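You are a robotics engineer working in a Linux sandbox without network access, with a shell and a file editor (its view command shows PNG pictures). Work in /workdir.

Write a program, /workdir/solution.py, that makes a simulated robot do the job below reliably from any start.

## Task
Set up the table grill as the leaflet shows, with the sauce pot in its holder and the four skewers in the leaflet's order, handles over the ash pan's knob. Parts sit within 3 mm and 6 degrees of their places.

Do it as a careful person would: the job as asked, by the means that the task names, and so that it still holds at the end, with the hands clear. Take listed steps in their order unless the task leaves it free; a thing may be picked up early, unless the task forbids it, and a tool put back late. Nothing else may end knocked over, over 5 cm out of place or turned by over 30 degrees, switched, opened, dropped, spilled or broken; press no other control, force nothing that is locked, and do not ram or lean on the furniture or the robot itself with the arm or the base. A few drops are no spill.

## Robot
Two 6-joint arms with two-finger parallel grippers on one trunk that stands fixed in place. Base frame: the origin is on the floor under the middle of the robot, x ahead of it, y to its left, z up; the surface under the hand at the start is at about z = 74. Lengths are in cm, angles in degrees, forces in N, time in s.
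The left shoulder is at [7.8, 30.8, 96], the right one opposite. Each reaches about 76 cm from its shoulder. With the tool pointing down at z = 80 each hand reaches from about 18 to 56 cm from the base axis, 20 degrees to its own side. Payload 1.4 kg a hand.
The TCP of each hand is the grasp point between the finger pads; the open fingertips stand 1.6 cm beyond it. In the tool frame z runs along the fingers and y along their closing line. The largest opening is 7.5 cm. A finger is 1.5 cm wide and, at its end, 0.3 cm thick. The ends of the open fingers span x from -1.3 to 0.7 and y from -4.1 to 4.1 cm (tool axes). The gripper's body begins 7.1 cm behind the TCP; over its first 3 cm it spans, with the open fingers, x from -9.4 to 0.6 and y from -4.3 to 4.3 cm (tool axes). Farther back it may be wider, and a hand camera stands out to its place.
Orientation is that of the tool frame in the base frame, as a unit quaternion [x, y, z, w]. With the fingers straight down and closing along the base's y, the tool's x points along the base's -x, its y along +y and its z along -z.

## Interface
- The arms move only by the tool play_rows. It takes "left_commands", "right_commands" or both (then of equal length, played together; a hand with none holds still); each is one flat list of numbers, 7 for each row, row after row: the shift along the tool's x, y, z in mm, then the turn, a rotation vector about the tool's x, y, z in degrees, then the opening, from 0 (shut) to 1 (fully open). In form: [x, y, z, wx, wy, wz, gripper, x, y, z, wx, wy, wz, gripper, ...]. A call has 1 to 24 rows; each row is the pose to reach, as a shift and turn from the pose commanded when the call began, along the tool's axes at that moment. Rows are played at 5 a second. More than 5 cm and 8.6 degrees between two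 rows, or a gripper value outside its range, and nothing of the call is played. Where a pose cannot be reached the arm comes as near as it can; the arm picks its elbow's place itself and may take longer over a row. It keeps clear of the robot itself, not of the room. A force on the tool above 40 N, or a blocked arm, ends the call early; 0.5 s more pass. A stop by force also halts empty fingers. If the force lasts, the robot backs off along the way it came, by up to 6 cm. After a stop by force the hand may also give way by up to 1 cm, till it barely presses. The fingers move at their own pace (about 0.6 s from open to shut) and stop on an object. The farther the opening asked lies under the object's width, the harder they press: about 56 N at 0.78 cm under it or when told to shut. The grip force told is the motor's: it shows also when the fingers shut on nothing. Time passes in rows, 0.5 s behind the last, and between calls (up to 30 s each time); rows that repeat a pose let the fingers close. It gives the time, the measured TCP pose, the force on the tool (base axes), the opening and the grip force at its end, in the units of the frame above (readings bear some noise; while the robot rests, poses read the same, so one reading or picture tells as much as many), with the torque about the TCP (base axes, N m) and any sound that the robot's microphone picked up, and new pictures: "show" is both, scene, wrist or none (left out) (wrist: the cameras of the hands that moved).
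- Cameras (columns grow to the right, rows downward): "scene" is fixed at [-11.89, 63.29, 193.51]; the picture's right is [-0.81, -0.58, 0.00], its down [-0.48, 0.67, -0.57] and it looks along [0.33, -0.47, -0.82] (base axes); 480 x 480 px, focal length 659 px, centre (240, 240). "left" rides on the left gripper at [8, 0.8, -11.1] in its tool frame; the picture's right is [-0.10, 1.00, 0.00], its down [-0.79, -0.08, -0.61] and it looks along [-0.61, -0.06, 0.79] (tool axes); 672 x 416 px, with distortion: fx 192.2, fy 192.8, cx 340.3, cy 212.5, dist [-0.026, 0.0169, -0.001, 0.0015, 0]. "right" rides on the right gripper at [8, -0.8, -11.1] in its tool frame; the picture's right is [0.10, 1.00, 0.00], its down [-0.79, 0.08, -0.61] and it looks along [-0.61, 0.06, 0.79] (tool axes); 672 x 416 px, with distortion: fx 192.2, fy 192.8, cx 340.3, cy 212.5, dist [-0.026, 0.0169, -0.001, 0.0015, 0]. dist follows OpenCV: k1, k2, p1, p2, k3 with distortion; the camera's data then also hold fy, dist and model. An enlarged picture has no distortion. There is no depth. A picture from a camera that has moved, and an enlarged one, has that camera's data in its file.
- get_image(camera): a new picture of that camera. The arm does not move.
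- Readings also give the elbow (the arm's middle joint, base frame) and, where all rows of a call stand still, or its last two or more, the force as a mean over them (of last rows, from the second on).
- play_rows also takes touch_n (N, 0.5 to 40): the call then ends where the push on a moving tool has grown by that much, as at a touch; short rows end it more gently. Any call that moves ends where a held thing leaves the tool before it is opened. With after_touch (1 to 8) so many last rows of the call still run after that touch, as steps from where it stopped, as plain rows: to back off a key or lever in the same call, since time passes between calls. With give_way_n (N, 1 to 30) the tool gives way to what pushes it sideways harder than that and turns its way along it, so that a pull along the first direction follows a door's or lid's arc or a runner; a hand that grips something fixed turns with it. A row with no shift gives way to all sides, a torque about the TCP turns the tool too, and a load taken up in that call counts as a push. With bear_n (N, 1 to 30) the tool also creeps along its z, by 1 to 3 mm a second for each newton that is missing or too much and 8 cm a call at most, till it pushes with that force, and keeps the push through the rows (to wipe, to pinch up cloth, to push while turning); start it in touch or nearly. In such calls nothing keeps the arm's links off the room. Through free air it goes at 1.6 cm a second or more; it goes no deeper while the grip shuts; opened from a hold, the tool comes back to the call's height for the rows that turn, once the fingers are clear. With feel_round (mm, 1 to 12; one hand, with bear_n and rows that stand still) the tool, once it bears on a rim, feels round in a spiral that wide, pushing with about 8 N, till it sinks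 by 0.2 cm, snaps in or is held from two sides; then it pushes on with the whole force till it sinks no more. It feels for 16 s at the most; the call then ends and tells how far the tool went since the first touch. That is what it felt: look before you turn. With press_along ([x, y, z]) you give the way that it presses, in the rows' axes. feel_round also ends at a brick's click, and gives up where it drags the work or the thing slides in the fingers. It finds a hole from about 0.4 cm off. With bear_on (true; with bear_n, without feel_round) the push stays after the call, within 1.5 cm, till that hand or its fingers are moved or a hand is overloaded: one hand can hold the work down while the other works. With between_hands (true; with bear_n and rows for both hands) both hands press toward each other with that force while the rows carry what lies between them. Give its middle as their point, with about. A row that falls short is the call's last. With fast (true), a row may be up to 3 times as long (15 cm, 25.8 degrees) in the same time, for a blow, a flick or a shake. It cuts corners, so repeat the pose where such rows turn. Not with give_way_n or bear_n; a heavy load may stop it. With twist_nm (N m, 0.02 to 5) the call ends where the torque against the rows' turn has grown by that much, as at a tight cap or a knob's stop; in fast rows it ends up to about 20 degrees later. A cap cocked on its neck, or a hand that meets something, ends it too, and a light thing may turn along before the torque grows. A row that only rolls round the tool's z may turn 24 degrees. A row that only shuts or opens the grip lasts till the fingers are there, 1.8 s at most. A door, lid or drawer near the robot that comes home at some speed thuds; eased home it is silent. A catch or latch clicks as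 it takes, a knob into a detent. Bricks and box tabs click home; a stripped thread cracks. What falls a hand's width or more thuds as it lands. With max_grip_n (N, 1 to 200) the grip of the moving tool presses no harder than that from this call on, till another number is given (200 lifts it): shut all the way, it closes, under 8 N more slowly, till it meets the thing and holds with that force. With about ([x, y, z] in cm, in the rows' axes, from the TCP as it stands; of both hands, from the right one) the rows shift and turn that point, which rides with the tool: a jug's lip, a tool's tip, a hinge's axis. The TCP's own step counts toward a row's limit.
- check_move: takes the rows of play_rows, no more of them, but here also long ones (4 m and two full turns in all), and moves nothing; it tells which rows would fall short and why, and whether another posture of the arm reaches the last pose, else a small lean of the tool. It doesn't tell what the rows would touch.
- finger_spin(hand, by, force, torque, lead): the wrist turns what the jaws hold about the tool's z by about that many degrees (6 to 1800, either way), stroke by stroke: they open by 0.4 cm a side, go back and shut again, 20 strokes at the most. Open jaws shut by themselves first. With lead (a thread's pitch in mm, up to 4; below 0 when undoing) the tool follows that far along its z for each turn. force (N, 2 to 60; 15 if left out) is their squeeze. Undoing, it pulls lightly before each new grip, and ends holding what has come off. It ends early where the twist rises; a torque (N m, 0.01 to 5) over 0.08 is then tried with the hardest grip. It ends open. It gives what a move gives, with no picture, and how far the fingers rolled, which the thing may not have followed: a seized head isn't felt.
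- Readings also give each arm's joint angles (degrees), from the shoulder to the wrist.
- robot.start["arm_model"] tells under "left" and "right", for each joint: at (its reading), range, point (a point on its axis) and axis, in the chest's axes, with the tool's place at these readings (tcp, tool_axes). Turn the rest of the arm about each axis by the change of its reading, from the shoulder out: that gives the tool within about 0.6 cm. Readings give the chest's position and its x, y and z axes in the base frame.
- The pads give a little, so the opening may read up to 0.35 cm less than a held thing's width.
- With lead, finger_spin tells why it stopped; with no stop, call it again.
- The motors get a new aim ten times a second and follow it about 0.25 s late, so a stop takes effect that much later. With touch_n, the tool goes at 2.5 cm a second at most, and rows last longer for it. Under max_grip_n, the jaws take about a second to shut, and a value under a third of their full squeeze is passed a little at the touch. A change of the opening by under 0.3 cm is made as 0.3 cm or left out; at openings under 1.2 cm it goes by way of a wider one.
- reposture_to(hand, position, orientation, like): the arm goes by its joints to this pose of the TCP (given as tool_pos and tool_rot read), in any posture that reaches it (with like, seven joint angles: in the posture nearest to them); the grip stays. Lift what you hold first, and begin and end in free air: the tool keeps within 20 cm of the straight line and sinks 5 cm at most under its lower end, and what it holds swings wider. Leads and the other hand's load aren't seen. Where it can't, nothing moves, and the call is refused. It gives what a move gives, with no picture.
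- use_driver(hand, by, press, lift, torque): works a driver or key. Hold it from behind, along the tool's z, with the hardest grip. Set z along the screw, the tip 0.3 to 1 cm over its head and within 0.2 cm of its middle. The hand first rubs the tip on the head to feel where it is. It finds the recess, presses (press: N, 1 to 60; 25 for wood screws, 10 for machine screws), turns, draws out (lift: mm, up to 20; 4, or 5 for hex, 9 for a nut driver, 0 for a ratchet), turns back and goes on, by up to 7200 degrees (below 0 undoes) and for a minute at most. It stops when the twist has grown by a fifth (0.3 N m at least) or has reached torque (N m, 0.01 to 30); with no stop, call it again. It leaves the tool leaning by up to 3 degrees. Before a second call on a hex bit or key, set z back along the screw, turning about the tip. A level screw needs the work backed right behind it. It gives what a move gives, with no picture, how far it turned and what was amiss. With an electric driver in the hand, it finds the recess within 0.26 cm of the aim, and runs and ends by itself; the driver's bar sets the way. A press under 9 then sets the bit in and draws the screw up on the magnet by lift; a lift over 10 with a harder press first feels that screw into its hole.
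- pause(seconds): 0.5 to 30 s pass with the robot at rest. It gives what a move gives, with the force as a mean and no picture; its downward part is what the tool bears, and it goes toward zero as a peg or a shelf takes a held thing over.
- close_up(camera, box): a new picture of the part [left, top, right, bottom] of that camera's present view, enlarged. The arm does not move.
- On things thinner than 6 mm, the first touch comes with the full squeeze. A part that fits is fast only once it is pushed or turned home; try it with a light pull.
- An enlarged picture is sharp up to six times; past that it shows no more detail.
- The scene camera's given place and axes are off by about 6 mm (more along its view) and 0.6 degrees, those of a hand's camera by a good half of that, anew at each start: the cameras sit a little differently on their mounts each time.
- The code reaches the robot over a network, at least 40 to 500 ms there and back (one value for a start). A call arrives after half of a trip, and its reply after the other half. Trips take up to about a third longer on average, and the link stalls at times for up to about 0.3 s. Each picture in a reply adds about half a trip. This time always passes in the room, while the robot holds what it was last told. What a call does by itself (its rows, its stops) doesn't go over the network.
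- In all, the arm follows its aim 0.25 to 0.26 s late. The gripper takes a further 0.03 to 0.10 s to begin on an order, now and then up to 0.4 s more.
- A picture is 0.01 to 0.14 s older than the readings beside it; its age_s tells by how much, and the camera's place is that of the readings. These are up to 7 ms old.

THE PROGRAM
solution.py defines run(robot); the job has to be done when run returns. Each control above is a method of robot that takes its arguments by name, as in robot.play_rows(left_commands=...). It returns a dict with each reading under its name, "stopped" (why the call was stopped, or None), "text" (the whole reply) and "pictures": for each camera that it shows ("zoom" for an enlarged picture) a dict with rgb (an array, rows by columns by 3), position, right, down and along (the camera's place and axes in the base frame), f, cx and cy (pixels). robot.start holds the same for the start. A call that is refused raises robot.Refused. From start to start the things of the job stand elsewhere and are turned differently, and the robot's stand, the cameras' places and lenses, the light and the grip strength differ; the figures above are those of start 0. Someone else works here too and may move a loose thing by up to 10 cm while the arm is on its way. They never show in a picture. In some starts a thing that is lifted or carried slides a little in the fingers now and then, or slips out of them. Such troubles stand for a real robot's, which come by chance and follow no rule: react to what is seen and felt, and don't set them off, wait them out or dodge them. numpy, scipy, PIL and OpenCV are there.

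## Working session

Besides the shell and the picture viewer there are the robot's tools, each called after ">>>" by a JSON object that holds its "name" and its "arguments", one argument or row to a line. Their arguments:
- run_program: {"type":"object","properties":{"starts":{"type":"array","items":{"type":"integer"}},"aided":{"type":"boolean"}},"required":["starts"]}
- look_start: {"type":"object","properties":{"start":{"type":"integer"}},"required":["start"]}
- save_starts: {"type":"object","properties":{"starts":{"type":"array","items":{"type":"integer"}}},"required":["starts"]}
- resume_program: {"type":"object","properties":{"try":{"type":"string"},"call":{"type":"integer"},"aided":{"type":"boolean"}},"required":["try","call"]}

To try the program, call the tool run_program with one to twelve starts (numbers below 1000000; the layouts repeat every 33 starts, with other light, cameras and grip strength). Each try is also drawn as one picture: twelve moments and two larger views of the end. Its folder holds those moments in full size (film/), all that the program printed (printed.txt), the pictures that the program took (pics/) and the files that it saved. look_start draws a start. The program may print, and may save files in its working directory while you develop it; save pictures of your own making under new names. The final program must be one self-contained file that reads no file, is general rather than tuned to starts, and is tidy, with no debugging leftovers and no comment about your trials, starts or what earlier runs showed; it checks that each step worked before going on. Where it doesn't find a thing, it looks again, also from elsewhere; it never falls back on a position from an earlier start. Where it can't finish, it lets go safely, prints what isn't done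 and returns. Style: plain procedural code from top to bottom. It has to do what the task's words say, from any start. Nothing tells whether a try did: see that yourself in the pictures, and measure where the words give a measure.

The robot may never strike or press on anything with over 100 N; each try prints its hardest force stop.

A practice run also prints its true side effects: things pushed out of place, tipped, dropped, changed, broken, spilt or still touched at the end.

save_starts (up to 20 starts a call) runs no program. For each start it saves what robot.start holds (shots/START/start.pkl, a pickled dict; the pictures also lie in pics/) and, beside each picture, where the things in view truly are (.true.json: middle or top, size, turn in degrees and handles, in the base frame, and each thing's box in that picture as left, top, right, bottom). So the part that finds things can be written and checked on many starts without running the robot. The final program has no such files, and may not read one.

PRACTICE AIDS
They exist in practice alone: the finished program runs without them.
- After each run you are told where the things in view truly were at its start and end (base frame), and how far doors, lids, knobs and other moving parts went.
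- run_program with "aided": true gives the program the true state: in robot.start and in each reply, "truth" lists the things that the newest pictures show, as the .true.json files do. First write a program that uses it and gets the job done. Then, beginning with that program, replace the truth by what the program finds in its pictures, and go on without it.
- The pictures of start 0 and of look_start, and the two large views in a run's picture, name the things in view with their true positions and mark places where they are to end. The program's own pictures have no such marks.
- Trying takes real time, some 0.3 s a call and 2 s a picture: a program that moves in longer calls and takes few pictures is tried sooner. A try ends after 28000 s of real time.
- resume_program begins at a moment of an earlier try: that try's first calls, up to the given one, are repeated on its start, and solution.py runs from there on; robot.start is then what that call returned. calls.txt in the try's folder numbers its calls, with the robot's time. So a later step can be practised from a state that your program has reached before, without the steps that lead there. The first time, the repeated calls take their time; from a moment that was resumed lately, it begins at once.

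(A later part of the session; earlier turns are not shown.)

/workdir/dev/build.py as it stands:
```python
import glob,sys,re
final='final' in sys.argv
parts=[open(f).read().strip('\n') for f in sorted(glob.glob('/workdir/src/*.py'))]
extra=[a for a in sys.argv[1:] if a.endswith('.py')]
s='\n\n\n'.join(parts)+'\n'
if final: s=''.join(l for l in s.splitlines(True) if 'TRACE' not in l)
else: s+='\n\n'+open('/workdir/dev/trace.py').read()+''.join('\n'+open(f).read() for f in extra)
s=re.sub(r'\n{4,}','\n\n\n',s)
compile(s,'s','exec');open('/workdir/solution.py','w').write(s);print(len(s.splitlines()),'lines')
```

```bash
cd /workdir && cat src/e_arm.py src/d_fit.py; cat dev/trace.py
```

```text
# ---------------------------------------------------------------- the arm's kinematics

LOW = np.array([-90.0, -60, 27, -88, 2, -118])
HIGH = np.array([110.0, 118, 175, 88, 178, 118])
DOWN = spin(1, 180)


def arm_frames(hand, q):
    """The frames of the six joints and of the tool, for joint angles q."""
    s = SIDE[hand]
    steps = [shift(6, 30 * s, 96) @ spin(2, -s * q[0]), shift(2, 0, 0) @ spin(1, q[1]), shift(0, 0, 26.4) @ spin(1, q[2] - 90),
             shift(24.5, 0, 6) @ spin(1, q[3] - 90), shift(0, 0, -7.4) @ spin(0, s * (q[4] - 90)), spin(2, s * q[5]),
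             shift(-4.4, 0, -16.63) @ DOWN]
    frames = [steps[0]]
    for step in steps[1:]:
        frames.append(frames[-1] @ step)
    return frames


def joints_for(hand, T):
    """Joint angles for one or many tool poses; the elbow comes out straight where the arm is too short."""
    s, fore = SIDE[hand], np.hypot(24.5, 6)
    R = T[..., :3, :3] @ DOWN[:3, :3]
    wrist = T[..., :3, 3] + R @ [4.4, 0, 16.63] - [6, 30 * s, 96]
    heading = np.arctan2(wrist[..., 1], wrist[..., 0])
    c, n = np.cos(heading)[..., None], np.sin(heading)[..., None]
    ahead, aside = c * R[..., 0, :] + n * R[..., 1, :], c * R[..., 1, :] - n * R[..., 0, :]
    pitch = np.arctan2(ahead[..., 2], R[..., 2, 2])
    x, z = np.hypot(wrist[..., 0], wrist[..., 1]) - 2 + 7.4 * np.sin(pitch), wrist[..., 2] + 7.4 * np.cos(pitch)
    bend = (x * x + z * z - 26.4 ** 2 - fore ** 2) / (2 * 26.4 * fore)
    bend = np.arccos(np.clip(bend, -1, 0.997))
    shoulder = np.arctan2(x, z) - np.arctan2(fore * np.sin(bend), 26.4 + fore * np.cos(bend))
    elbow = bend + np.arctan2(6, 24.5)
    return np.degrees(np.stack([-s * heading, shoulder, elbow, pitch - shoulder - elbow + np.pi,
                                np.pi / 2 + s * np.arcsin(np.clip(-aside[..., 2], -1, 1)),
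                                s * np.arctan2(aside[..., 0], aside[..., 1])], -1))


def joint_room(q):
    """Degrees left to the nearest joint limit; those of an elbow that is nearly straight count less."""
    return np.minimum((q - LOW) * [1, 1, 0.55, 1, 1, 1], HIGH - q).min(-1)


def tool_at(hand, q):
    return arm_frames(hand, q)[-1]


def aimed(hand, p, tilt=0.0, roll=0.0):
    """The tool at p, leaning away from its shoulder by tilt and rolled about its fingers."""
    heading = np.degrees(np.arctan2(p[1] - 30 * SIDE[hand], p[0] - 6))
    return shift(*p) @ spin(2, heading) @ spin(1, -tilt) @ spin(2, roll) @ DOWN


# The tool truly lies off its readings. job.error[hand] holds what explains that: six joint offsets, a turn of the tool
# and a shift of the base; job.doubt[hand] is their covariance.

ERROR_AT_FIRST = np.array([1.0] * 6 + [2.5] * 3 + [0.3] * 3)
ERROR_PER_MOVE = np.array([0.15] * 6 + [0.15] * 3 + [0.12] * 3)


def read_joints(reply, hand):
    return np.delete(np.array(reply[hand + "_joint angles"], float), 2)


def read_pose(reply, hand):
    return tool_at(hand, read_joints(reply, hand))


def corrected(hand, error, q):
    return shift(*error[9:]) @ tool_at(hand, q + error[:6]) @ from_six([0, 0, 0, *error[6:9]])


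def tool_pose(job, hand):
    return corrected(hand, job.error[hand], read_joints(job.reply, hand))


def joints_to(job, hand, T):
    """The joint readings at which the tool truly has these poses."""
    error = job.error[hand]
    return joints_for(hand, shift(*-error[9:]) @ T @ inv(from_six([0, 0, 0, *error[6:9]]))) - error[:6]


def learn_error(job, view):
    hand, q = view["hand"], view["joints"]
    moved = np.abs(q - job.last_seen_at.get(hand, q)).max()
    P = job.doubt[hand] + np.diag(ERROR_PER_MOVE ** 2) * (0.3 + min(moved / 20, 3))
    for _ in range(2):
        now = corrected(hand, job.error[hand], q)
        J = np.array([to_six(inv(now) @ corrected(hand, job.error[hand] + 0.01 * d, q)) / 0.01 for d in np.eye(12)]).T
        gain = P @ J.T @ np.linalg.inv(J @ P @ J.T + np.eye(6) * 0.02 ** 2)
        job.error[hand] = job.error[hand] + gain @ to_six(inv(now) @ view["tool"])
    job.doubt[hand], job.last_seen_at[hand] = P - gain @ J @ P, q
# ---------------------------------------------------------------- fitting shapes to the edges in pictures

def given_pose(shot):
    u, _, v = np.linalg.svd(np.c_[shot["right"], shot["down"], shot["along"]])
    return pose(u @ v, shot["position"])


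def prepare(shot, mount):
    """A picture without distortion, with its lens, its camera's pose on the tool and a pyramid for edge search."""
    rgb, f, cx, cy = shot["rgb"], shot["f"], shot["cx"] - 0.5, shot["cy"] - 0.5
    if "dist" in shot:
        lens, f = np.array([[f, 0, cx], [0, shot["fy"], cy], [0, 0, 1]]), 1.1 * f
        ideal = np.array([[f, 0, cx], [0, f, cy], [0, 0, 1]])
        grid = cv2.initUndistortRectifyMap(lens, np.array(shot["dist"]), None, ideal, rgb.shape[1::-1], cv2.CV_32FC1)
        rgb = cv2.remap(rgb, *grid, cv2.INTER_LINEAR, borderMode=cv2.BORDER_REPLICATE)
    tone = rgb.astype(np.float32)
    return {"rgb": rgb, "f": f, "centre": np.array([cx, cy]), "mount": mount, "size": np.array(rgb.shape[1::-1]),
            "tones": [cv2.GaussianBlur(tone, (0, 0), s) for s in (0.8, 1.6, 3.2)]}


def project(picture, seen):
    """Pixels of points given in the camera's axes."""
    return picture["f"] * seen[..., :2] / np.maximum(seen[..., 2:], 0.5) + picture["centre"]


def in_frame(picture, seen, border=3):
    pixels = project(picture, seen)
    return (seen[..., 2] > 1.5) & np.all((pixels > border) & (pixels < picture["size"] - 1 - border), -1)


def sample(image, pixels):
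    grid = pixels.reshape(-1, pixels.shape[-2], 2).astype(np.float32)
    parts = [cv2.remap(image, grid[i:i + 30000], None, cv2.INTER_LINEAR, borderMode=cv2.BORDER_REPLICATE)
             for i in range(0, len(grid), 30000)]
    return np.concatenate(parts).reshape(pixels.shape[:-1] + image.shape[2:])


def hidden(eye, points, blockers, slack=0.08):
    """Which points are hidden from the eye by one of the (shape, pose) pairs."""
    result = np.zeros(len(points), bool)
    rays = points - eye
    lengths = np.linalg.norm(rays, axis=1)
    for shape, T in blockers:
        middle = carry(T, shape["middle"]) - eye
        reach = np.clip(rays @ middle / lengths ** 2, 0, 1)
        near = np.flatnonzero(~result & (np.linalg.norm(rays * reach[:, None] - middle, axis=1) < shape["radius"]))
        if len(near):
            planes = shape["planes"].astype(np.float32)
            start = planes[:, :3] @ carry(inv(T), eye).astype(np.float32) + planes[:, 3] + 0.01
            rate = (rays[near] @ T[:3, :3]).astype(np.float32) @ planes[:, :3].T
            rate[np.abs(rate) < 1e-6] = 1e-6
            t = -start / rate
            enter = np.maximum.reduceat(np.where(rate < 0, t, 0), shape["starts"], 1)
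            leave = np.minimum.reduceat(np.where(rate > 0, t, 1), shape["starts"], 1)
            result[near] = np.any(enter < np.minimum(leave, 1 - slack / lengths[near, None]), 1)
    return result


def edges_in_view(picture, camera, shape, T, blockers):
    """Indices of the shape's edge points that the picture should show."""
    eye = carry(inv(T), camera[:3, 3])
    rays = unit(eye - shape["points"])
    a, b = np.sum(rays * shape["n1"], 1), np.sum(rays * shape["n2"], 1)
    shown = (a * b < 0) | (shape["sharp"] & (a > 0) & (b > 0))
    shown &= np.abs(np.sum(rays * shape["runs"], 1)) < 0.985
    index = np.flatnonzero(shown & in_frame(picture, carry(inv(camera) @ T, shape["points"])))
    return index[~hidden(camera[:3, 3], carry(T, shape["points"][index]), [(shape, T)] + list(blockers))]


def edge_lines(picture, V, shape, index):
    """Pixel, direction and length in the picture of each edge point; V is the shape's pose in the camera."""
    seen = carry(V, shape["points"][index])
    pixels = project(picture, seen)
    runs = (project(picture, seen + 0.01 * shape["runs"][index] @ V[:3, :3].T) - pixels) * 100
    return seen, pixels, unit(runs), np.linalg.norm(runs, axis=1) * shape["lengths"][index]


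def edge_strength(image, pixels, runs, offsets, stride):
    """The step in colour across each pixel's run at these offsets, and the brightness there."""
    across = runs[:, ::-1] * [1, -1]
    steps = np.r_[offsets[0] - stride, offsets, offsets[-1] + stride]
    line = pixels[:, None] + across[:, None] * steps[:, None]
    a, b, c = (sample(image, line + runs[:, None] * k * stride) for k in (-1.5, 0, 1.5))
    mean = (a + b + c) / 3
    strength = np.linalg.norm(mean[:, 2:] - mean[:, :-2], axis=2)
    strength = np.maximum(strength - 0.7 * np.linalg.norm(c - a, axis=2)[:, 1:-1], 0)
    return strength, mean[:, 1:-1].mean(2) + 25


def find_edges(picture, pixels, runs, spread):
    """For each pixel the offset across its run to the likeliest edge, and how much that edge counts."""
    level = 0 if spread < 3.5 else 1 if spread < 9 else 2
    stride = 2.0 ** level
    offsets = np.arange(-np.ceil(2.5 * spread / stride) - 1, np.ceil(2.5 * spread / stride) + 2) * stride
    g, light = edge_strength(picture["tones"][level], pixels, runs, offsets, stride)
    before, here, after = g[:, :-2], g[:, 1:-1], g[:, 2:]
    exact = offsets[1:-1] + stride * np.clip(0.5 * (after - before) / np.maximum(2 * here - before - after, 1e-6), -1, 1)
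    worth = (here >= before) * (here > after) * here ** 2 / (here ** 2 + (0.1 * light[:, 1:-1]) ** 2)
    worth *= np.exp(-0.5 * (exact / spread) ** 2)
    best = worth.argmax(1)
    rows = np.arange(len(best))
    return exact[rows, best], worth[rows, best]


def fit(poses, ties, sightings, spreads):
    """Move the named poses so that the shapes' edges meet the pictures' edges.

    ties: (a, b, pose of b in a, its six uncertainties); a is None for the base frame.
    sightings: (picture, name of the tool that took it, name of a thing, its shape, (shape, name) pairs that may hide it).
    spreads: how far to search in each round, in cm at the thing.
    Returns the poses, and for each thing the share of its edges that are matched and their length in pixels.
    """
    poses, names = dict(poses), list(poses)
    slot = {name: slice(6 * i, 6 * i + 6) for i, name in enumerate(names)}
    shown = {}
    for turn, spread in enumerate(spreads):
        H, g = np.eye(6 * len(names)) * 1e-6, np.zeros(6 * len(names))
        matched = {}
        for a, b, T, sigma in ties:
            now = poses[b] if a is None else inv(poses[a]) @ poses[b]
            J = np.zeros((6, len(g)))
            J[:, slot[b]] = np.eye(6)
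            if a is not None:
                back = inv(now)
                J[:3, slot[a]] = -np.c_[back[:3, :3], np.radians(np.cross(back[:3, 3], back[:3, :3].T).T)]
                J[3:, slot[a]] = -np.c_[np.zeros((3, 3)), back[:3, :3]]
            J /= np.array(sigma)[:, None]
            H += J.T @ J
            g += J.T @ (to_six(inv(now) @ T) / sigma)
        for k, (picture, eye, name, shape, cover) in enumerate(sightings):
            camera = poses[eye] @ picture["mount"]
            if turn % 4 == 0:
                shown[k] = edges_in_view(picture, camera, shape, poses[name], [(s, poses[n]) for s, n in cover])
            if len(shown[k]) < 5:
                continue
            V = inv(camera) @ poses[name]
            seen, pixels, runs, lengths = edge_lines(picture, V, shape, shown[k])
            scale = picture["f"] / np.maximum(seen[:, 2], 2.0)
            reach = float(np.clip(spread * np.median(scale), 1.0, 24.0))
            offset, worth = find_edges(picture, pixels, runs, reach)
            across = runs[:, ::-1] * [1, -1]
            pull = np.c_[across, -np.sum(across * seen[:, :2], 1) / np.maximum(seen[:, 2], 2.0)] * scale[:, None]
            own, back = pull @ V[:3, :3], -pull @ picture["mount"][:3, :3].T
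            J = np.c_[own, np.radians(np.cross(shape["points"][shown[k]], own)),
                      back, np.radians(np.cross(carry(picture["mount"], seen), back))]
            weight = worth * lengths / scale / 4 / ((0.3 + 0.25 * reach) ** 2 + (0.06 * scale) ** 2)
            both = np.r_[slot[name], slot[eye]]
            H[np.ix_(both, both)] += J.T @ (J * weight[:, None])
            g[both] += J.T @ (weight * offset)
            matched[name] = matched.get(name, 0) + np.array([worth @ lengths, lengths.sum()])
        step = np.linalg.solve(H, g)
        for name in names:
            poses[name] = poses[name] @ from_six(step[slot[name]])
    return poses, {name: (m[0] / m[1], m[1]) for name, m in matched.items()}


def edge_maps(picture, level):
    """For eight directions of an edge, how much of such an edge lies at or near each pixel."""
    if ("maps", level) not in picture:
        tone, stride = picture["tones"][level], 2 ** level
        gx, gy = (cv2.Sobel(tone, cv2.CV_32F, a, b)[::stride, ::stride] * stride / 4 for a, b in ((1, 0), (0, 1)))
        light = tone[::stride, ::stride].mean(2) + 25
        maps = []
        for angle in np.arange(8) * np.pi / 8:
            c, s = np.float32(np.cos(angle)), np.float32(np.sin(angle))
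            g = np.maximum(np.linalg.norm(gy * c - gx * s, axis=2) - np.linalg.norm(gx * c + gy * s, axis=2), 0) / light
            g = g ** 2 / (g ** 2 + 0.15 ** 2)
            maps.append(g - 0.5 * cv2.GaussianBlur(g, (0, 0), 4))
        picture["maps", level] = np.pad(maps, ((0, 0), (1, 1), (1, 1)))
    return picture["maps", level]


def edge_scores(picture, level, seen, runs):
    """The edge maps' values under points in the camera's axes, which run in the given directions."""
    maps = edge_maps(picture, level)
    pixels = project(picture, seen)
    along = runs[..., :2] * seen[..., 2:] - seen[..., :2] * runs[..., 2:]
    bins = np.rint(np.arctan2(along[..., 1], along[..., 0]) * 8 / np.pi).astype(int) % 8
    cells = np.clip(np.rint(pixels / 2 ** level + 1), 0, np.array(maps.shape[:0:-1]) - 1).astype(int)
    return maps[bins, cells[..., 1], cells[..., 0]]


# Mean and spread of brightness, red over green and green over blue (logarithms), against the table's wood.
COLOURS = {"red": (-0.9, 0.65, -0.05, 0.55, 0.22, 0.12), "steel": (0.0, -0.19, -0.21, 0.45, 0.07, 0.08),
           "brown": (-0.85, 0.14, -0.08, 0.4, 0.07, 0.07), "black": (-1.0, -0.06, -0.13, 0.35, 0.07, 0.08),
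           "blue": (-1.0, -0.5, -0.6, 0.4, 0.25, 0.17), "handle": (-0.38, 0.32, 0.06, 0.3, 0.08, 0.08),
           "yellow": (-0.05, 0.05, 0.7, 0.4, 0.12, 0.28), "cream": (0.25, -0.13, -0.12, 0.3, 0.07, 0.08),
           "green": (-0.8, -0.48, 0.38, 0.55, 0.18, 0.22), "paper": (0.05, -0.09, -0.16, 0.3, 0.06, 0.06),
           "wood": (-0.15, 0.0, 0.0, 0.35, 0.045, 0.055)}


def tints(rgb):
    return np.log(rgb + 8) @ np.array([[1 / 3, 1, 0], [1 / 3, -1, 1], [1 / 3, 0, -1]], np.float32)


def likeness(tint, colour):
    model = np.array(COLOURS[colour], np.float32)
    return np.exp(-0.5 * np.sum(((tint - model[:3]) / model[3:]) ** 2, -1))


def colour_maps(picture, wood):
    """For each colour, how surely each pixel has it, at half the picture's size and with a blank border."""
    if "colours" not in picture:
        tint = tints(picture["tones"][0][::2, ::2]) - wood
        like = np.array([likeness(tint, colour) for colour in COLOURS])
        sure = like / (like + like[-1] + 0.03)
        sure[-1] = like[-1] / (like[-1] + 0.1)
        picture["colours"] = np.pad(sure, ((0, 0), (1, 1), (1, 1)))
    return picture["colours"]


def colour_scores(picture, maps, seen, colours):
    cells = np.clip(project(picture, seen) / 2 + 1.5, 0, np.array(maps.shape[:0:-1]) - 1).astype(int)
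    return maps[colours, cells[..., 1], cells[..., 0]]
# development only
import pickle as _pk, time as _tm, sys as _sys, copy as _cp
_sys.path.insert(0,'/workdir/dev')
np.set_printoptions(precision=2,suppress=True,linewidth=220)
_T0=_tm.time(); _N=[0]; _TRUTH={}; _CALLS=[0]; _JOB=[None]
def TRACE(*a):
    t=_JOB[0].reply['t'] if _JOB[0] else 0
    open('trace.txt','a').write('[%d %.0f %.0f] '%(_CALLS[0],t,_tm.time()-_T0)+' '.join(('%.2f'%x if isinstance(x,(float,np.floating)) else str(x)) for x in a)+'\n')
class _Spy:
    def __init__(s,r): s.r=r; s.start=r.start; s.Refused=r.Refused
    def __getattr__(s,k):
        def f(**kw):
            _CALLS[0]+=1; r=getattr(s.r,k)(**kw)
            if r.get('truth') is not None and k=='get_image': _TRUTH['now']=r['truth'] if _TRUTH.get('fresh',1) else _TRUTH['now']+[t for t in r['truth'] if t not in _TRUTH['now']]; _TRUTH['fresh']=0
            if k=='play_rows': _TRUTH['fresh']=1
            if r.get('sound'): TRACE('SOUND',r['sound'])
            elif k=='play_rows':
                extra=[l for l in r['text'].split('\n') if l and not l.startswith(('stops so far','t:','left_','right_','chest','left joints allow','right joints allow'))]
                if extra: TRACE('TEXT',extra)
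            return r
        return f
def TRACE_START(job): job.robot=_Spy(job.robot); _JOB[0]=job
def _slim(v): return {**v,'pictures':[{k:x for k,x in p.items() if k in('rgb','f','centre','mount','size')} for p in v['pictures']]}
def _state(job): return {k:_cp.deepcopy(v) for k,v in vars(job).items() if k not in('robot','reply','lens')}|{'reply':{k:v for k,v in job.reply.items() if k not in('pictures',)},'lens':{h:{k:p[k] for k in('f','centre','size')} for h,p in job.lens.items()}}
def TRACE_SAVE(tag,job,views):
    _pk.dump((_state(job),[[_slim(v) for v in vs] for vs in views],_TRUTH.get('now')),open(f'{tag}.pkl','wb'))
def TRACE_STATE(job,tag): _pk.dump(_state(job),open(f'state_{_CALLS[0]}.pkl','wb')); TRACE('STATE',tag)
def TRACE_LOOK(job,views,shares,focus):
    view=views[0]
    from mot1 import true_poses
    _N[0]+=1; o=''
    tr=_TRUTH.get('now')
    if tr:
        W=true_poses(tr); ref=[n for n in focus if n in W and n not in RAILS and job.on[n] not in SIDE]; ref.sort(key=lambda n:n!='grill')
        for n in focus:
            for t in tr:
                if ref and n!=ref[0]:
                    for m,T in true_poses([t]).items():
                        if (m==n or (m in RAILS and n in RAILS)):
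                            X=inv(W[ref[0]])@T; Y=inv(where(job,ref[0]))@where(job,n)
                            mid=np.r_[SHAPES[n]['middle'],1]; c=(inv(W[ref[0]])@np.r_[t['centre'],1])[:3]; d=(Y@mid)[:3]-c
                            if np.linalg.norm(d)<2.5: o+=f' | {n} true {c} err {d} yaw {(yaw_of(Y)-yaw_of(X)+90)%180-90:.1f} tilt {t["tilt"]} est {np.degrees(np.arccos(min(1,Y[2,2]))):.1f}'
    TRACE('look',_N[0],''.join(v['hand'][0] for v in views),'corr %.2f %.1f'%gap(view['guess'],view['tool']),' '.join('%s%s %.2f/%d'%('*'*(n in focus),n[:5],*shares[n]) for n in shares if n in focus or (shares[n][0]<0.5 and shares[n][1]>200)),o)
    st=_state(job); vs=[_slim(v) for v in views]
    for p in [p for v in vs for p in v['pictures']]: p['rgb']=cv2.imencode('.jpg',p['rgb'],[1,95])[1]
    v=vs[0]; v['more']=vs[1:]
    _pk.dump((st,v,tr),open(f'look{_N[0]}.pkl','wb'))
def TRACE_RESUME(job):
    import os
    if job.reply['t']>1 and os.path.exists('/workdir/dev/resume.pkl'):
        st=_pk.load(open('/workdir/dev/resume.pkl','rb'))
        for k,v in st.items():
            if k not in('reply',): setattr(job,k,v)
```

```bash
cd /workdir && for s in 312 314 317 323; do tail -1 runs/042_start$s/trace.txt | cut -c1-60; done; grep -n "TROUBLE" -B7 -A8 runs/042_start312/trace.txt | grep -v "  reach" | cut -c1-200; echo ------; grep -n "TROUBLE" -B9 -A3 runs/042_start317/trace.txt | grep -v "  reach" | cut -c1-200; echo; grep -h "  pushed" runs/042_start*/trace.txt | cut -c1-150 | head -20
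```

```text
[603 1374 1741] STATE None
[687 1486 1692] TROUBLE the first rail is not seen where it 
[545 1188 1472] STATE None
[616 1350 1648] STATE None
316-[465 1059 1360]   blade sausage 0.71 0.35 [711.08 704.61]
317-[465 1059 1360] look 77 rl corr 0.03 0.1 *grill 0.74/6164 *sausa 0.76/2781 maize 0.45/950 peppe 0.43/304  | sausage true [-7.21 -3.45 11.7 ] err [0.02 0.03 0.12] yaw 0.1 tilt 0 est 0.5
318-[465 1059 1360] done sausage [0.   0.05 0.02 0.51]
319-[465 1059 1360] STATE sausage
320-[465 1059 1360] STATE maize
321-[465 1059 1362] bring maize inf left 0 True
322-[465 1059 1363] plan 1 [ 45.33  -2.05  74.     0.     0.   -72.53] []
323:[465 1059 1363] TROUBLE the maize cannot be brought to its place 
324-[467 1069 1369] STATE maize
325-[472 1078 1378]   register 0 0.79 [-0.02  0.04 -0.13 -0.13 -0.3  -0.  ]
326-[472 1078 1378]   locate maize share 0.11 colour 0.00 length 725 [ 39.73 -47.03  77.24] -114
327-[472 1078 1378]   locate maize share 0.14 colour 0.00 length 1252 [ 43.46 -37.94  77.24] -116
328-[472 1078 1378]   locate maize share 0.30 colour 0.00 length 1459 [44.4   0.03 85.72] -73
329-[472 1078 1378]   locate maize share 0.30 colour 0.00 length 1818 [45.79 -4.54 85.7 ] -74
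330-[472 1078 1379]   locate maize share 0.75 colour 0.83 length 1647 [ 51.79 -27.73  75.38] -90
331-[472 1078 1379]   locate maize share 0.74 colour 0.00 length 1293 [ 51.84 -27.76  75.37] 90
------
149-[180 407 552] bring grate 3.52 right 5 True
150-[186 426 566]   register 0 0.76 [ 0.31  0.08 -0.02 -0.38  0.87 -0.13]
151-[186 426 567]   locate grate share 0.76 colour 0.57 length 15341 [59.5  -4.03 74.01] 84
152-[186 426 567]   locate grate share 0.86 colour 0.71 length 16558 [59.73 -1.66 74.01] 84
153-[186 426 567]   locate grate share 0.74 colour 0.75 length 16119 [59.6  -2.96 74.01] 84
154-[186 426 567]   locate grate share 0.90 colour 0.74 length 13771 [59.18 -7.1  74.01] 84
155-[186 426 567]   locate grate share 0.75 colour 0.54 length 15134 [59.43 -4.52 74.01] 84
156-[186 426 567]   pushed grate [1.27 1.43 1.29 1.46 1.25] [-3.09 -0.05 -0.    0.   -0.    0.24]
157-[186 426 567] look 30 r corr 0.52 0.5 *grate 0.85/13842 
158:[186 426 567] TROUBLE the grate is not seen where it was 
159-[187 432 571] STATE grate
160-[187 432 572] bring grate 6.11 right 5 True
161-[191 440 578]   register 0 0.86 [-0.1   0.   -0.15  0.1   0.23 -0.16]
--
165-[195 450 587]   locate grate share 0.82 colour 0.71 length 15917 [59.15 -7.22 74.03] 84
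166-[195 450 587]   locate grate share 0.92 colour 0.73 length 16139 [59.53 -3.68 74.03] 84
167-[195 450 587]   locate grate share 0.83 colour 0.71 length 16645 [59.33 -5.46 74.03] 84
168-[195 450 587]   locate grate share 0.82 colour 0.71 length 15917 [59.15 -7.22 74.03] 84
169-[195 450 587]   locate grate share 0.87 colour 0.68 length 13649 [59.73 -1.9  74.03] 84
170-[195 450 587]   pushed grate [1.43 1.5  1.39 1.43 1.4 ] [ 3.57 -0.01  0.    0.   -0.    0.05]
171-[195 450 587] look 32 r corr 0.04 0.2 *grate 0.87/16135 
172:[195 450 587] TROUBLE the grate is not seen where it was 
173-[197 458 592] STATE grate
174-[197 458 592] bring grate 5.17 right 16 True
175-[202 472 602]   register 0 0.82 [-0.03  0.1   0.06 -0.63 -0.06  0.41]

[168 460 587]   pushed grate [1.48 1.35 1.48 1.41 1.29] [-0.01 -0.02  0.    0.    0.    0.03]
[108 289 413]   pushed ash pan [1.25 1.16 1.12] [ 1.89  0.93 -0.    0.01  0.01  1.21]
[186 426 567]   pushed grate [1.27 1.43 1.29 1.46 1.25] [-3.09 -0.05 -0.    0.   -0.    0.24]
[195 450 587]   pushed grate [1.43 1.5  1.39 1.43 1.4 ] [ 3.57 -0.01  0.    0.   -0.    0.05]
[145 313 454]   pushed ash pan [1.23 1.24 1.18 1.11] [ 2.93 -3.56 -0.   -0.   -0.   -2.47]
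[213 499 633]   pushed grate [1.47 1.36 1.47 1.26 1.2 ] [ 0.13 -0.09  0.   -0.    0.    0.25]
```

```bash
cd /workdir && python3 dev/build.py final && cp solution.py dev/final_v2.py && rm -rf dev/src_bak13 && cp -r src dev/src_bak13 && grep -c TRACE solution.py; python3 -c "import ast;ast.parse(open('/workdir/solution.py').read())"; awk 'length>140' solution.py | wc -l
```

```text
2393 lines
0
0
```

>>> {"name": "run_program", "arguments": {
  "starts": [324,325,326,327,328,329,330,331,332,333,334,335]
}}

```text
start 324: the program ran to its end; ended at 1451 s after 684 calls; force stops 0; side effects: none; picture: runs/043_start324/film.png
truly, at the start (base frame, cm): table grill middle [47.0, -12.5, 78.6], turned -161.0 degrees; ash pan middle [36.6, 10.4, 75.4], turned 82.0 degrees; fire grate middle [53.5, 11.0, 75.6], turned -90.0 degrees; notched rail middle [41.9, 32.7, 77.4], turned 18.0 degrees; notched rail middle [43.3, 28.5, 77.4], turned 18.0 degrees; sausage skewer middle [36.1, -53.1, 77.3], turned -79.0 degrees; maize skewer middle [34.3, -43.7, 77.3], turned -79.0 degrees; pepper skewer middle [37.0, -57.8, 77.3], turned -79.0 degrees; cheese skewer middle [35.2, -48.4, 77.3], turned -79.0 degrees; sauce pot middle [51.6, -32.4, 76.2], turned -96.0 degrees; rail stand middle [42.6, 30.6, 75.0], turned -72.0 degrees; skewer rest middle [39.0, -50.1, 76.3], turned -79.0 degrees
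truly, at the end (base frame, cm): table grill middle [44.7, -14.4, 78.6], turned -39.0 degrees; ash pan middle [41.1, -14.3, 76.8], turned -39.0 degrees; fire grate middle [42.4, -12.6, 80.2], turned -39.0 degrees; notched rail middle [39.2, -16.3, 84.0], turned -39.0 degrees; notched rail middle [45.4, -8.6, 84.0], turned -39.0 degrees; sausage skewer middle [34.5, -10.6, 85.7], turned -39.0 degrees; maize skewer middle [38.2, -13.6, 85.7], turned -39.0 degrees; pepper skewer middle [42.0, -16.6, 85.7], turned -39.0 degrees; cheese skewer middle [45.8, -19.7, 85.7], turned -39.0 degrees; sauce pot middle [54.9, -22.5, 81.2], turned -141.0 degrees; skewer rest middle [39.0, -50.1, 76.3], turned -79.0 degrees; rail stand middle [42.1, 30.6, 75.0], turned -72.0 degrees
Setback: the pepper has slipped out of the fingers
The grill is set up.

start 325: the program ran to its end; ended at 1982 s after 860 calls; force stops 0; side effects: none; picture: runs/043_start325/film.png
truly, at the start (base frame, cm): table grill middle [46.1, -14.0, 78.6], turned -87.0 degrees; ash pan middle [40.5, 17.5, 75.4], turned -100.0 degrees; fire grate middle [65.2, 11.1, 75.6], turned -96.0 degrees; notched rail middle [52.4, 36.4, 77.4], turned 2.0 degrees; notched rail middle [52.5, 32.1, 77.4], turned 2.0 degrees; sausage skewer middle [36.7, -47.5, 77.3], turned -104.0 degrees; maize skewer middle [56.9, -20.1, 75.4], turned 179.0 degrees; pepper skewer middle [35.6, -52.2, 77.3], turned -104.0 degrees; cheese skewer middle [37.9, -42.8, 77.3], turned -104.0 degrees; sauce pot middle [30.5, -14.5, 76.2], turned -116.0 degrees; skewer rest middle [40.6, -46.0, 76.3], turned -104.0 degrees; rail stand middle [52.4, 34.3, 75.0], turned -88.0 degrees
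truly, at the end (base frame, cm): table grill middle [44.2, -5.0, 78.6], turned -51.0 degrees; ash pan middle [40.6, -4.0, 76.8], turned -51.0 degrees; fire grate middle [42.3, -2.6, 80.2], turned -51.0 degrees; notched rail middle [46.2, 0.5, 84.0], turned -51.0 degrees; notched rail middle [38.4, -5.7, 84.0], turned -51.0 degrees; sausage skewer middle [35.0, 0.7, 85.7], turned -51.0 degrees; maize skewer middle [38.1, -2.9, 85.7], turned -51.0 degrees; pepper skewer middle [41.1, -6.7, 85.7], turned -51.0 degrees; cheese skewer middle [44.1, -10.4, 85.7], turned -51.0 degrees; sauce pot middle [52.4, -15.1, 81.2], turned -109.0 degrees; skewer rest middle [40.6, -46.0, 76.3], turned -104.0 degrees; rail stand middle [51.7, 34.2, 75.0], turned -87.0 degrees
The grill is set up.

start 326: the program ran to its end; ended at 1487 s after 684 calls; force stops 0; side effects: none; picture: runs/043_start326/film.png
truly, at the start (base frame, cm): table grill middle [55.2, -22.2, 78.6], turned -95.0 degrees; ash pan middle [36.4, 6.7, 75.4], turned -177.0 degrees; fire grate middle [61.4, 11.5, 75.6], turned 176.0 degrees; notched rail middle [49.5, 27.0, 77.4], turned -8.0 degrees; notched rail middle [48.9, 22.7, 77.4], turned -8.0 degrees; sausage skewer middle [37.3, -57.3, 77.3], turned -92.0 degrees; maize skewer middle [40.0, -33.8, 75.8], turned 4.0 degrees; pepper skewer middle [37.1, -62.1, 77.3], turned -92.0 degrees; cheese skewer middle [37.5, -52.5, 77.3], turned -92.0 degrees; sauce pot middle [31.8, -8.1, 76.2], turned 99.0 degrees; rail stand middle [49.2, 24.9, 75.0], turned -98.0 degrees; skewer rest middle [40.8, -55.1, 76.3], turned -92.0 degrees
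truly, at the end (base frame, cm): table grill middle [45.3, -15.2, 78.6], turned -55.0 degrees; ash pan middle [41.9, -14.1, 76.8], turned -55.0 degrees; fire grate middle [43.7, -12.7, 80.2], turned 125.0 degrees; notched rail middle [39.4, -15.5, 84.0], turned -55.0 degrees; notched rail middle [47.7, -9.9, 84.0], turned -56.0 degrees; sausage skewer middle [36.7, -8.8, 85.7], turned -55.0 degrees; maize skewer middle [39.4, -12.7, 85.7], turned -55.0 degrees; pepper skewer middle [42.1, -16.6, 85.7], turned -55.0 degrees; cheese skewer middle [44.8, -20.6, 85.7], turned -56.0 degrees; sauce pot middle [52.7, -26.0, 81.2], turned 92.0 degrees; skewer rest middle [40.8, -55.0, 76.3], turned -92.0 degrees; rail stand middle [48.3, 25.0, 75.0], turned -98.0 degrees
Setback: the pot is not seen where it was
The grill is set up.

start 327: the program ran to its end; ended at 1239 s after 575 calls; force stops 0; side effects: none; picture: runs/043_start327/film.png
truly, at the start (base frame, cm): table grill middle [41.0, -8.3, 78.6], turned -94.0 degrees; ash pan middle [32.8, 22.5, 75.4], turned 71.0 degrees; fire grate middle [58.9, 17.9, 75.6], turned 180.0 degrees; notched rail middle [43.9, 42.7, 77.4], turned -7.0 degrees; notched rail middle [43.4, 38.4, 77.4], turned -7.0 degrees; sausage skewer middle [40.3, -45.9, 77.3], turned -90.0 degrees; maize skewer middle [40.3, -36.3, 77.3], turned -90.0 degrees; pepper skewer middle [40.3, -50.7, 77.3], turned -90.0 degrees; cheese skewer middle [40.3, -41.1, 77.3], turned -90.0 degrees; sauce pot middle [55.4, -0.1, 76.2], turned 177.0 degrees; skewer rest middle [43.7, -43.5, 76.3], turned -90.0 degrees; rail stand middle [43.7, 40.6, 75.0], turned -97.0 degrees; leaflet middle [69.2, -29.8, 87.3], turned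 -80.0 degrees
truly, at the end (base frame, cm): table grill middle [40.1, -10.6, 78.6], turned -32.0 degrees; ash pan middle [36.6, -10.8, 76.8], turned -32.0 degrees; fire grate middle [37.6, -8.8, 80.2], turned 147.0 degrees; notched rail middle [34.8, -13.1, 84.0], turned -33.0 degrees; notched rail middle [40.2, -4.7, 84.0], turned -32.0 degrees; sausage skewer middle [29.7, -7.9, 85.7], turned -32.0 degrees; maize skewer middle [33.7, -10.5, 85.7], turned -32.0 degrees; pepper skewer middle [37.6, -13.1, 85.7], turned -32.0 degrees; cheese skewer middle [41.8, -15.7, 85.7], turned -32.0 degrees; sauce pot middle [51.1, -17.5, 81.2], turned -107.0 degrees; rail stand middle [43.3, 40.4, 75.0], turned -97.0 degrees; skewer rest middle [43.7, -43.5, 76.3], turned -90.0 degrees; leaflet middle [69.2, -29.8, 87.3], turned -80.0 degrees
Setback: the pot is not seen where it was
Setback: the pepper has slipped out of the fingers
The grill is set up.

start 328: the program ran to its end; ended at 1390 s after 646 calls; force stops 0; side effects: none; picture: runs/043_start328/film.png
truly, at the start (base frame, cm): table grill middle [54.5, -13.2, 78.6], turned -71.0 degrees; ash pan middle [44.2, 19.4, 75.4], turned -157.0 degrees; fire grate middle [71.1, 15.7, 75.6], turned -154.0 degrees; notched rail middle [51.3, 39.2, 77.4], turned 6.0 degrees; notched rail middle [51.8, 34.8, 77.4], turned 6.0 degrees; sausage skewer middle [55.3, -47.1, 77.3], turned -81.0 degrees; maize skewer middle [53.8, -37.6, 77.3], turned -81.0 degrees; pepper skewer middle [56.0, -51.8, 77.3], turned -81.0 degrees; cheese skewer middle [54.6, -42.3, 77.3], turned -81.0 degrees; sauce pot middle [35.8, -18.4, 76.2], turned -176.0 degrees; rail stand middle [51.6, 37.0, 75.0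], turned -84.0 degrees; skewer rest middle [58.4, -44.2, 76.3], turned -81.0 degrees
truly, at the end (base frame, cm): table grill middle [46.0, -13.8, 78.6], turned -71.0 degrees; ash pan middle [42.9, -11.5, 76.8], turned -71.0 degrees; fire grate middle [45.1, -10.9, 80.2], turned 109.0 degrees; notched rail middle [49.8, -9.3, 84.0], turned -71.0 degrees; notched rail middle [40.3, -12.5, 84.0], turned -72.0 degrees; sausage skewer middle [39.5, -5.2, 85.7], turned -71.0 degrees; maize skewer middle [41.1, -9.7, 85.7], turned -71.0 degrees; pepper skewer middle [42.5, -14.2, 85.7], turned -71.0 degrees; cheese skewer middle [43.9, -18.8, 85.7], turned -71.0 degrees; sauce pot middle [50.2, -25.9, 81.2], turned -113.0 degrees; rail stand middle [50.6, 36.9, 75.0], turned -84.0 degrees; skewer rest middle [58.4, -44.2, 76.3], turned -81.0 degrees
The grill is set up.

start 329: the program ran to its end; ended at 1247 s after 568 calls; force stops 0; side effects: none; picture: runs/043_start329/film.png
truly, at the start (base frame, cm): table grill middle [46.4, -13.8, 78.6], turned -89.0 degrees; ash pan middle [41.0, 15.2, 75.4], turned -7.0 degrees; fire grate middle [66.5, 4.8, 75.6], turned 113.0 degrees; notched rail middle [51.4, 37.3, 77.4], turned -13.0 degrees; notched rail middle [50.5, 33.0, 77.4], turned -13.0 degrees; sausage skewer middle [44.6, -45.9, 77.3], turned -85.0 degrees; maize skewer middle [43.8, -36.4, 77.3], turned -85.0 degrees; pepper skewer middle [45.0, -50.7, 77.3], turned -85.0 degrees; cheese skewer middle [44.2, -41.1, 77.3], turned -85.0 degrees; sauce pot middle [34.7, -8.2, 76.2], turned -90.0 degrees; skewer rest middle [47.8, -43.2, 76.3], turned -85.0 degrees; rail stand middle [50.9, 35.1, 75.0], turned -103.0 degrees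; leaflet middle [72.8, -31.9, 87.3], turned -93.0 degrees
truly, at the end (base frame, cm): table grill middle [47.2, -13.9, 78.6], turned -71.0 degrees; ash pan middle [44.2, -11.8, 76.8], turned -71.0 degrees; fire grate middle [46.3, -11.1, 80.2], turned 109.0 degrees; notched rail middle [41.6, -12.7, 84.0], turned -71.0 degrees; notched rail middle [50.9, -9.4, 84.0], turned -71.0 degrees; sausage skewer middle [40.6, -5.4, 85.7], turned -71.0 degrees; maize skewer middle [42.2, -9.8, 85.7], turned -71.0 degrees; pepper skewer middle [43.7, -14.4, 85.7], turned -71.0 degrees; cheese skewer middle [45.1, -19.0, 85.7], turned -71.0 degrees; sauce pot middle [51.5, -26.1, 81.2], turned -22.0 degrees; skewer rest middle [47.8, -43.2, 76.3], turned -85.0 degrees; rail stand middle [49.8, 35.1, 75.0], turned -102.0 degrees
The grill is set up.

start 330: the program ran to its end; ended at 1476 s after 690 calls; force stops 0; side effects: none; picture: runs/043_start330/film.png
truly, at the start (base frame, cm): table grill middle [45.3, -13.5, 78.6], turned -89.0 degrees; ash pan middle [34.4, 17.0, 75.4], turned -164.0 degrees; fire grate middle [65.2, 10.8, 75.6], turned 103.0 degrees; notched rail middle [35.1, 35.5, 77.4], turned 3.0 degrees; notched rail middle [35.3, 31.1, 77.4], turned 3.0 degrees; sausage skewer middle [42.1, -46.1, 77.3], turned -79.0 degrees; maize skewer middle [40.3, -36.7, 77.3], turned -79.0 degrees; pepper skewer middle [43.0, -50.9, 77.3], turned -79.0 degrees; cheese skewer middle [41.2, -41.4, 77.3], turned -79.0 degrees; sauce pot middle [28.0, -3.9, 76.2], turned 14.0 degrees; rail stand middle [35.2, 33.3, 75.0], turned -87.0 degrees; skewer rest middle [45.1, -43.1, 76.3], turned -79.0 degrees; leaflet middle [70.2, -38.0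, 87.3], turned -88.0 degrees
truly, at the end (base frame, cm): table grill middle [46.6, -13.2, 78.6], turned -69.0 degrees; ash pan middle [43.4, -10.9, 76.8], turned -69.0 degrees; fire grate middle [45.5, -10.4, 80.2], turned -69.0 degrees; notched rail middle [50.3, -8.6, 84.0], turned -69.0 degrees; notched rail middle [40.8, -12.2, 84.0], turned -69.0 degrees; sausage skewer middle [39.7, -4.8, 85.7], turned -69.0 degrees; maize skewer middle [41.4, -9.3, 85.7], turned -70.0 degrees; pepper skewer middle [43.0, -13.9, 85.7], turned -70.0 degrees; cheese skewer middle [44.8, -18.3, 85.7], turned -70.0 degrees; sauce pot middle [51.2, -25.4, 81.2], turned 30.0 degrees; rail stand middle [34.9, 33.3, 75.0], turned -87.0 degrees; skewer rest middle [45.1, -43.2, 76.3], turned -79.0 degrees
The grill is set up.

start 331: the program ran to its end; ended at 1417 s after 670 calls; force stops 0; side effects: none; picture: runs/043_start331/film.png
truly, at the start (base frame, cm): table grill middle [48.1, -8.3, 78.6], turned 6.0 degrees; ash pan middle [43.5, 12.2, 75.4], turned -78.0 degrees; fire grate middle [65.5, 13.6, 75.6], turned -171.0 degrees; notched rail middle [52.1, 32.6, 77.4], turned -12.0 degrees; notched rail middle [51.1, 28.3, 77.4], turned -12.0 degrees; sausage skewer middle [46.4, -53.2, 77.3], turned -92.0 degrees; maize skewer middle [46.7, -43.6, 77.3], turned -92.0 degrees; pepper skewer middle [46.3, -58.0, 77.3], turned -92.0 degrees; cheese skewer middle [46.6, -48.4, 77.3], turned -92.0 degrees; sauce pot middle [47.8, -20.8, 76.2], turned -95.0 degrees; rail stand middle [51.6, 30.5, 75.0], turned -102.0 degrees; skewer rest middle [50.0, -50.9, 76.3], turned -92.0 degrees
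truly, at the end (base frame, cm): table grill middle [49.8, -16.0, 78.6], turned -76.0 degrees; ash pan middle [46.9, -13.4, 76.8], turned -76.0 degrees; fire grate middle [49.0, -13.0, 80.2], turned -75.0 degrees; notched rail middle [53.9, -11.9, 84.0], turned -76.0 degrees; notched rail middle [44.2, -14.3, 84.0], turned -76.0 degrees; sausage skewer middle [43.8, -7.0, 85.7], turned -76.0 degrees; maize skewer middle [45.1, -11.6, 85.7], turned -76.0 degrees; pepper skewer middle [46.2, -16.3, 85.7], turned -76.0 degrees; cheese skewer middle [47.5, -20.9, 85.7], turned -76.0 degrees; sauce pot middle [53.2, -28.5, 81.2], turned -150.0 degrees; skewer rest middle [49.9, -50.9, 76.3], turned -92.0 degrees; rail stand middle [50.6, 30.5, 75.0], turned -102.0 degrees
Setback: the ash pan is not seen where it was
Setback: the grate is not seen where it was
Setback: the grate is not seen where it was
The grill is set up.

start 332: the program ran to its end; ended at 1206 s after 574 calls; force stops 0; side effects: none; picture: runs/043_start332/film.png
truly, at the start (base frame, cm): table grill middle [53.3, -22.7, 78.6], turned 4.0 degrees; ash pan middle [44.7, 9.1, 75.4], turned -75.0 degrees; fire grate middle [70.0, 7.5, 75.6], turned -160.0 degrees; notched rail middle [48.6, 28.9, 77.4], turned -8.0 degrees; notched rail middle [48.0, 24.5, 77.4], turned -8.0 degrees; sausage skewer middle [46.5, -60.6, 77.3], turned -98.0 degrees; maize skewer middle [47.8, -51.0, 77.3], turned -98.0 degrees; pepper skewer middle [45.8, -65.3, 77.3], turned -98.0 degrees; cheese skewer middle [47.1, -55.8, 77.3], turned -98.0 degrees; sauce pot middle [52.3, -38.8, 76.2], turned -128.0 degrees; rail stand middle [48.3, 26.7, 75.0], turned -98.0 degrees; skewer rest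 middle [50.2, -58.6, 76.3], turned -98.0 degrees
truly, at the end (base frame, cm): table grill middle [46.9, -17.9, 78.6], turned -77.0 degrees; ash pan middle [44.1, -15.2, 76.8], turned -77.0 degrees; fire grate middle [46.3, -14.9, 80.2], turned 103.0 degrees; notched rail middle [41.4, -16.1, 84.0], turned -77.0 degrees; notched rail middle [51.1, -13.8, 84.0], turned -77.0 degrees; sausage skewer middle [41.2, -8.8, 85.7], turned -77.0 degrees; maize skewer middle [42.3, -13.4, 85.7], turned -77.0 degrees; pepper skewer middle [43.5, -18.0, 85.7], turned -77.0 degrees; cheese skewer middle [44.5, -22.7, 85.7], turned -77.0 degrees; sauce pot middle [49.8, -30.5, 81.2], turned -149.0 degrees; rail stand middle [47.3, 26.8, 75.0], turned -98.0 degrees; skewer rest middle [50.2, -58.6, 76.3], turned -98.0 degrees
The grill is set up.

start 333: the program ran to its end; ended at 1304 s after 567 calls; force stops 0; side effects: none; picture: runs/043_start333/film.png
truly, at the start (base frame, cm): table grill middle [45.7, -3.5, 78.6], turned 178.0 degrees; ash pan middle [34.6, 27.5, 75.4], turned 179.0 degrees; fire grate middle [55.8, 25.7, 75.6], turned 8.0 degrees; notched rail middle [40.7, 46.9, 77.4], turned 6.0 degrees; notched rail middle [41.1, 42.5, 77.4], turned 6.0 degrees; sausage skewer middle [40.4, -38.3, 77.3], turned -121.0 degrees; maize skewer middle [45.2, -30.0, 77.3], turned -121.0 degrees; pepper skewer middle [37.9, -42.4, 77.3], turned -121.0 degrees; cheese skewer middle [42.8, -34.1, 77.3], turned -121.0 degrees; sauce pot middle [38.6, 10.2, 76.2], turned 7.0 degrees; rail stand middle [40.9, 44.7, 75.0], turned -84.0 degrees; skewer rest middle [44.6, -37.9, 76.3], turned -121.0 degrees
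truly, at the end (base frame, cm): table grill middle [45.5, -9.9, 78.6], turned -60.0 degrees; ash pan middle [42.1, -8.5, 76.8], turned -60.0 degrees; fire grate middle [43.9, -7.3, 80.2], turned -60.0 degrees; notched rail middle [39.6, -9.8, 84.0], turned -60.0 degrees; notched rail middle [48.2, -4.8, 84.0], turned -60.0 degrees; sausage skewer middle [37.3, -2.7, 85.7], turned -59.0 degrees; maize skewer middle [39.7, -6.9, 85.7], turned -60.0 degrees; pepper skewer middle [42.2, -11.0, 85.7], turned -60.0 degrees; cheese skewer middle [44.5, -15.2, 85.7], turned -60.0 degrees; sauce pot middle [52.1, -21.0, 81.2], turned 101.0 degrees; rail stand middle [40.6, 44.6, 75.0], turned -85.0 degrees; skewer rest middle [44.6, -37.9, 76.3], turned -121.0 degrees
The grill is set up.

start 334: the program ran to its end; ended at 1383 s after 625 calls; force stops 0; side effects: none; picture: runs/043_start334/film.png
truly, at the start (base frame, cm): table grill middle [50.6, -23.6, 78.6], turned 82.0 degrees; ash pan middle [42.8, 4.4, 75.4], turned -80.0 degrees; fire grate middle [64.3, 3.1, 75.6], turned -9.0 degrees; notched rail middle [50.0, 23.5, 77.4], turned 0.0 degrees; notched rail middle [50.1, 19.1, 77.4], turned 0.0 degrees; sausage skewer middle [38.4, -57.4, 77.3], turned -88.0 degrees; maize skewer middle [38.0, -47.8, 77.3], turned -88.0 degrees; pepper skewer middle [38.5, -62.2, 77.3], turned -88.0 degrees; cheese skewer middle [38.2, -52.6, 77.3], turned -88.0 degrees; sauce pot middle [37.7, -15.6, 76.2], turned 89.0 degrees; rail stand middle [50.0, 21.3, 75.0], turned -90.0 degrees; skewer rest middle [41.7, -54.8, 76.3], turned -88.0 degrees
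truly, at the end (base frame, cm): table grill middle [48.0, -21.7, 78.6], turned -62.0 degrees; ash pan middle [44.7, -20.2, 76.8], turned -62.0 degrees; fire grate middle [46.5, -19.0, 80.2], turned -62.0 degrees; notched rail middle [42.1, -21.4, 84.0], turned -62.0 degrees; notched rail middle [50.8, -16.6, 84.0], turned -62.0 degrees; sausage skewer middle [39.9, -14.3, 85.7], turned -61.0 degrees; maize skewer middle [42.3, -18.5, 85.7], turned -62.0 degrees; pepper skewer middle [44.6, -22.7, 85.7], turned -62.0 degrees; cheese skewer middle [46.8, -27.0, 85.7], turned -62.0 degrees; sauce pot middle [54.1, -33.1, 81.2], turned -125.0 degrees; skewer rest middle [41.7, -54.8, 76.3], turned -88.0 degrees; rail stand middle [48.6, 21.4, 75.0], turned -89.0 degrees
Setback: the pot is not seen where it was
The grill is set up.

start 335: the program ran to its end; ended at 1468 s after 698 calls; force stops 0; side effects: none; picture: runs/043_start335/film.png
truly, at the start (base frame, cm): table grill middle [43.3, -11.4, 78.6], turned -92.0 degrees; ash pan middle [39.9, 16.4, 75.4], turned -96.0 degrees; fire grate middle [62.8, 14.6, 75.6], turned -168.0 degrees; notched rail middle [41.8, 34.4, 77.4], turned -7.0 degrees; notched rail middle [41.2, 30.0, 77.4], turned -7.0 degrees; sausage skewer middle [40.5, -49.4, 77.3], turned -72.0 degrees; maize skewer middle [37.5, -40.3, 77.3], turned -72.0 degrees; pepper skewer middle [42.0, -54.0, 77.3], turned -72.0 degrees; cheese skewer middle [39.0, -44.8, 77.3], turned -72.0 degrees; sauce pot middle [30.0, -12.1, 76.2], turned -90.0 degrees; rail stand middle [41.5, 32.2, 75.0], turned -97.0 degrees; skewer rest middle [43.0, -46.0, 76.3], turned -72.0 degrees
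truly, at the end (base frame, cm): table grill middle [48.9, -11.7, 78.6], turned -73.0 degrees; ash pan middle [45.9, -9.3, 76.8], turned -73.0 degrees; fire grate middle [47.9, -8.7, 80.2], turned 107.0 degrees; notched rail middle [43.0, -10.3, 84.0], turned -73.0 degrees; notched rail middle [52.6, -7.4, 84.0], turned -73.0 degrees; sausage skewer middle [42.6, -2.9, 85.8], turned -73.0 degrees; maize skewer middle [43.8, -7.5, 85.8], turned -73.0 degrees; pepper skewer middle [45.4, -12.0, 85.8], turned -73.0 degrees; cheese skewer middle [46.8, -16.6, 85.8], turned 107.0 degrees; sauce pot middle [52.9, -24.1, 81.2], turned -154.0 degrees; rail stand middle [41.0, 32.3, 75.0], turned -97.0 degrees; skewer rest middle [43.0, -46.0, 76.3], turned -72.0 degrees; leaflet middle [66.3, -40.8, 87.3], turned -94.0 degrees
Setback: the cheese has slipped out of the fingers
The grill is set up.
```

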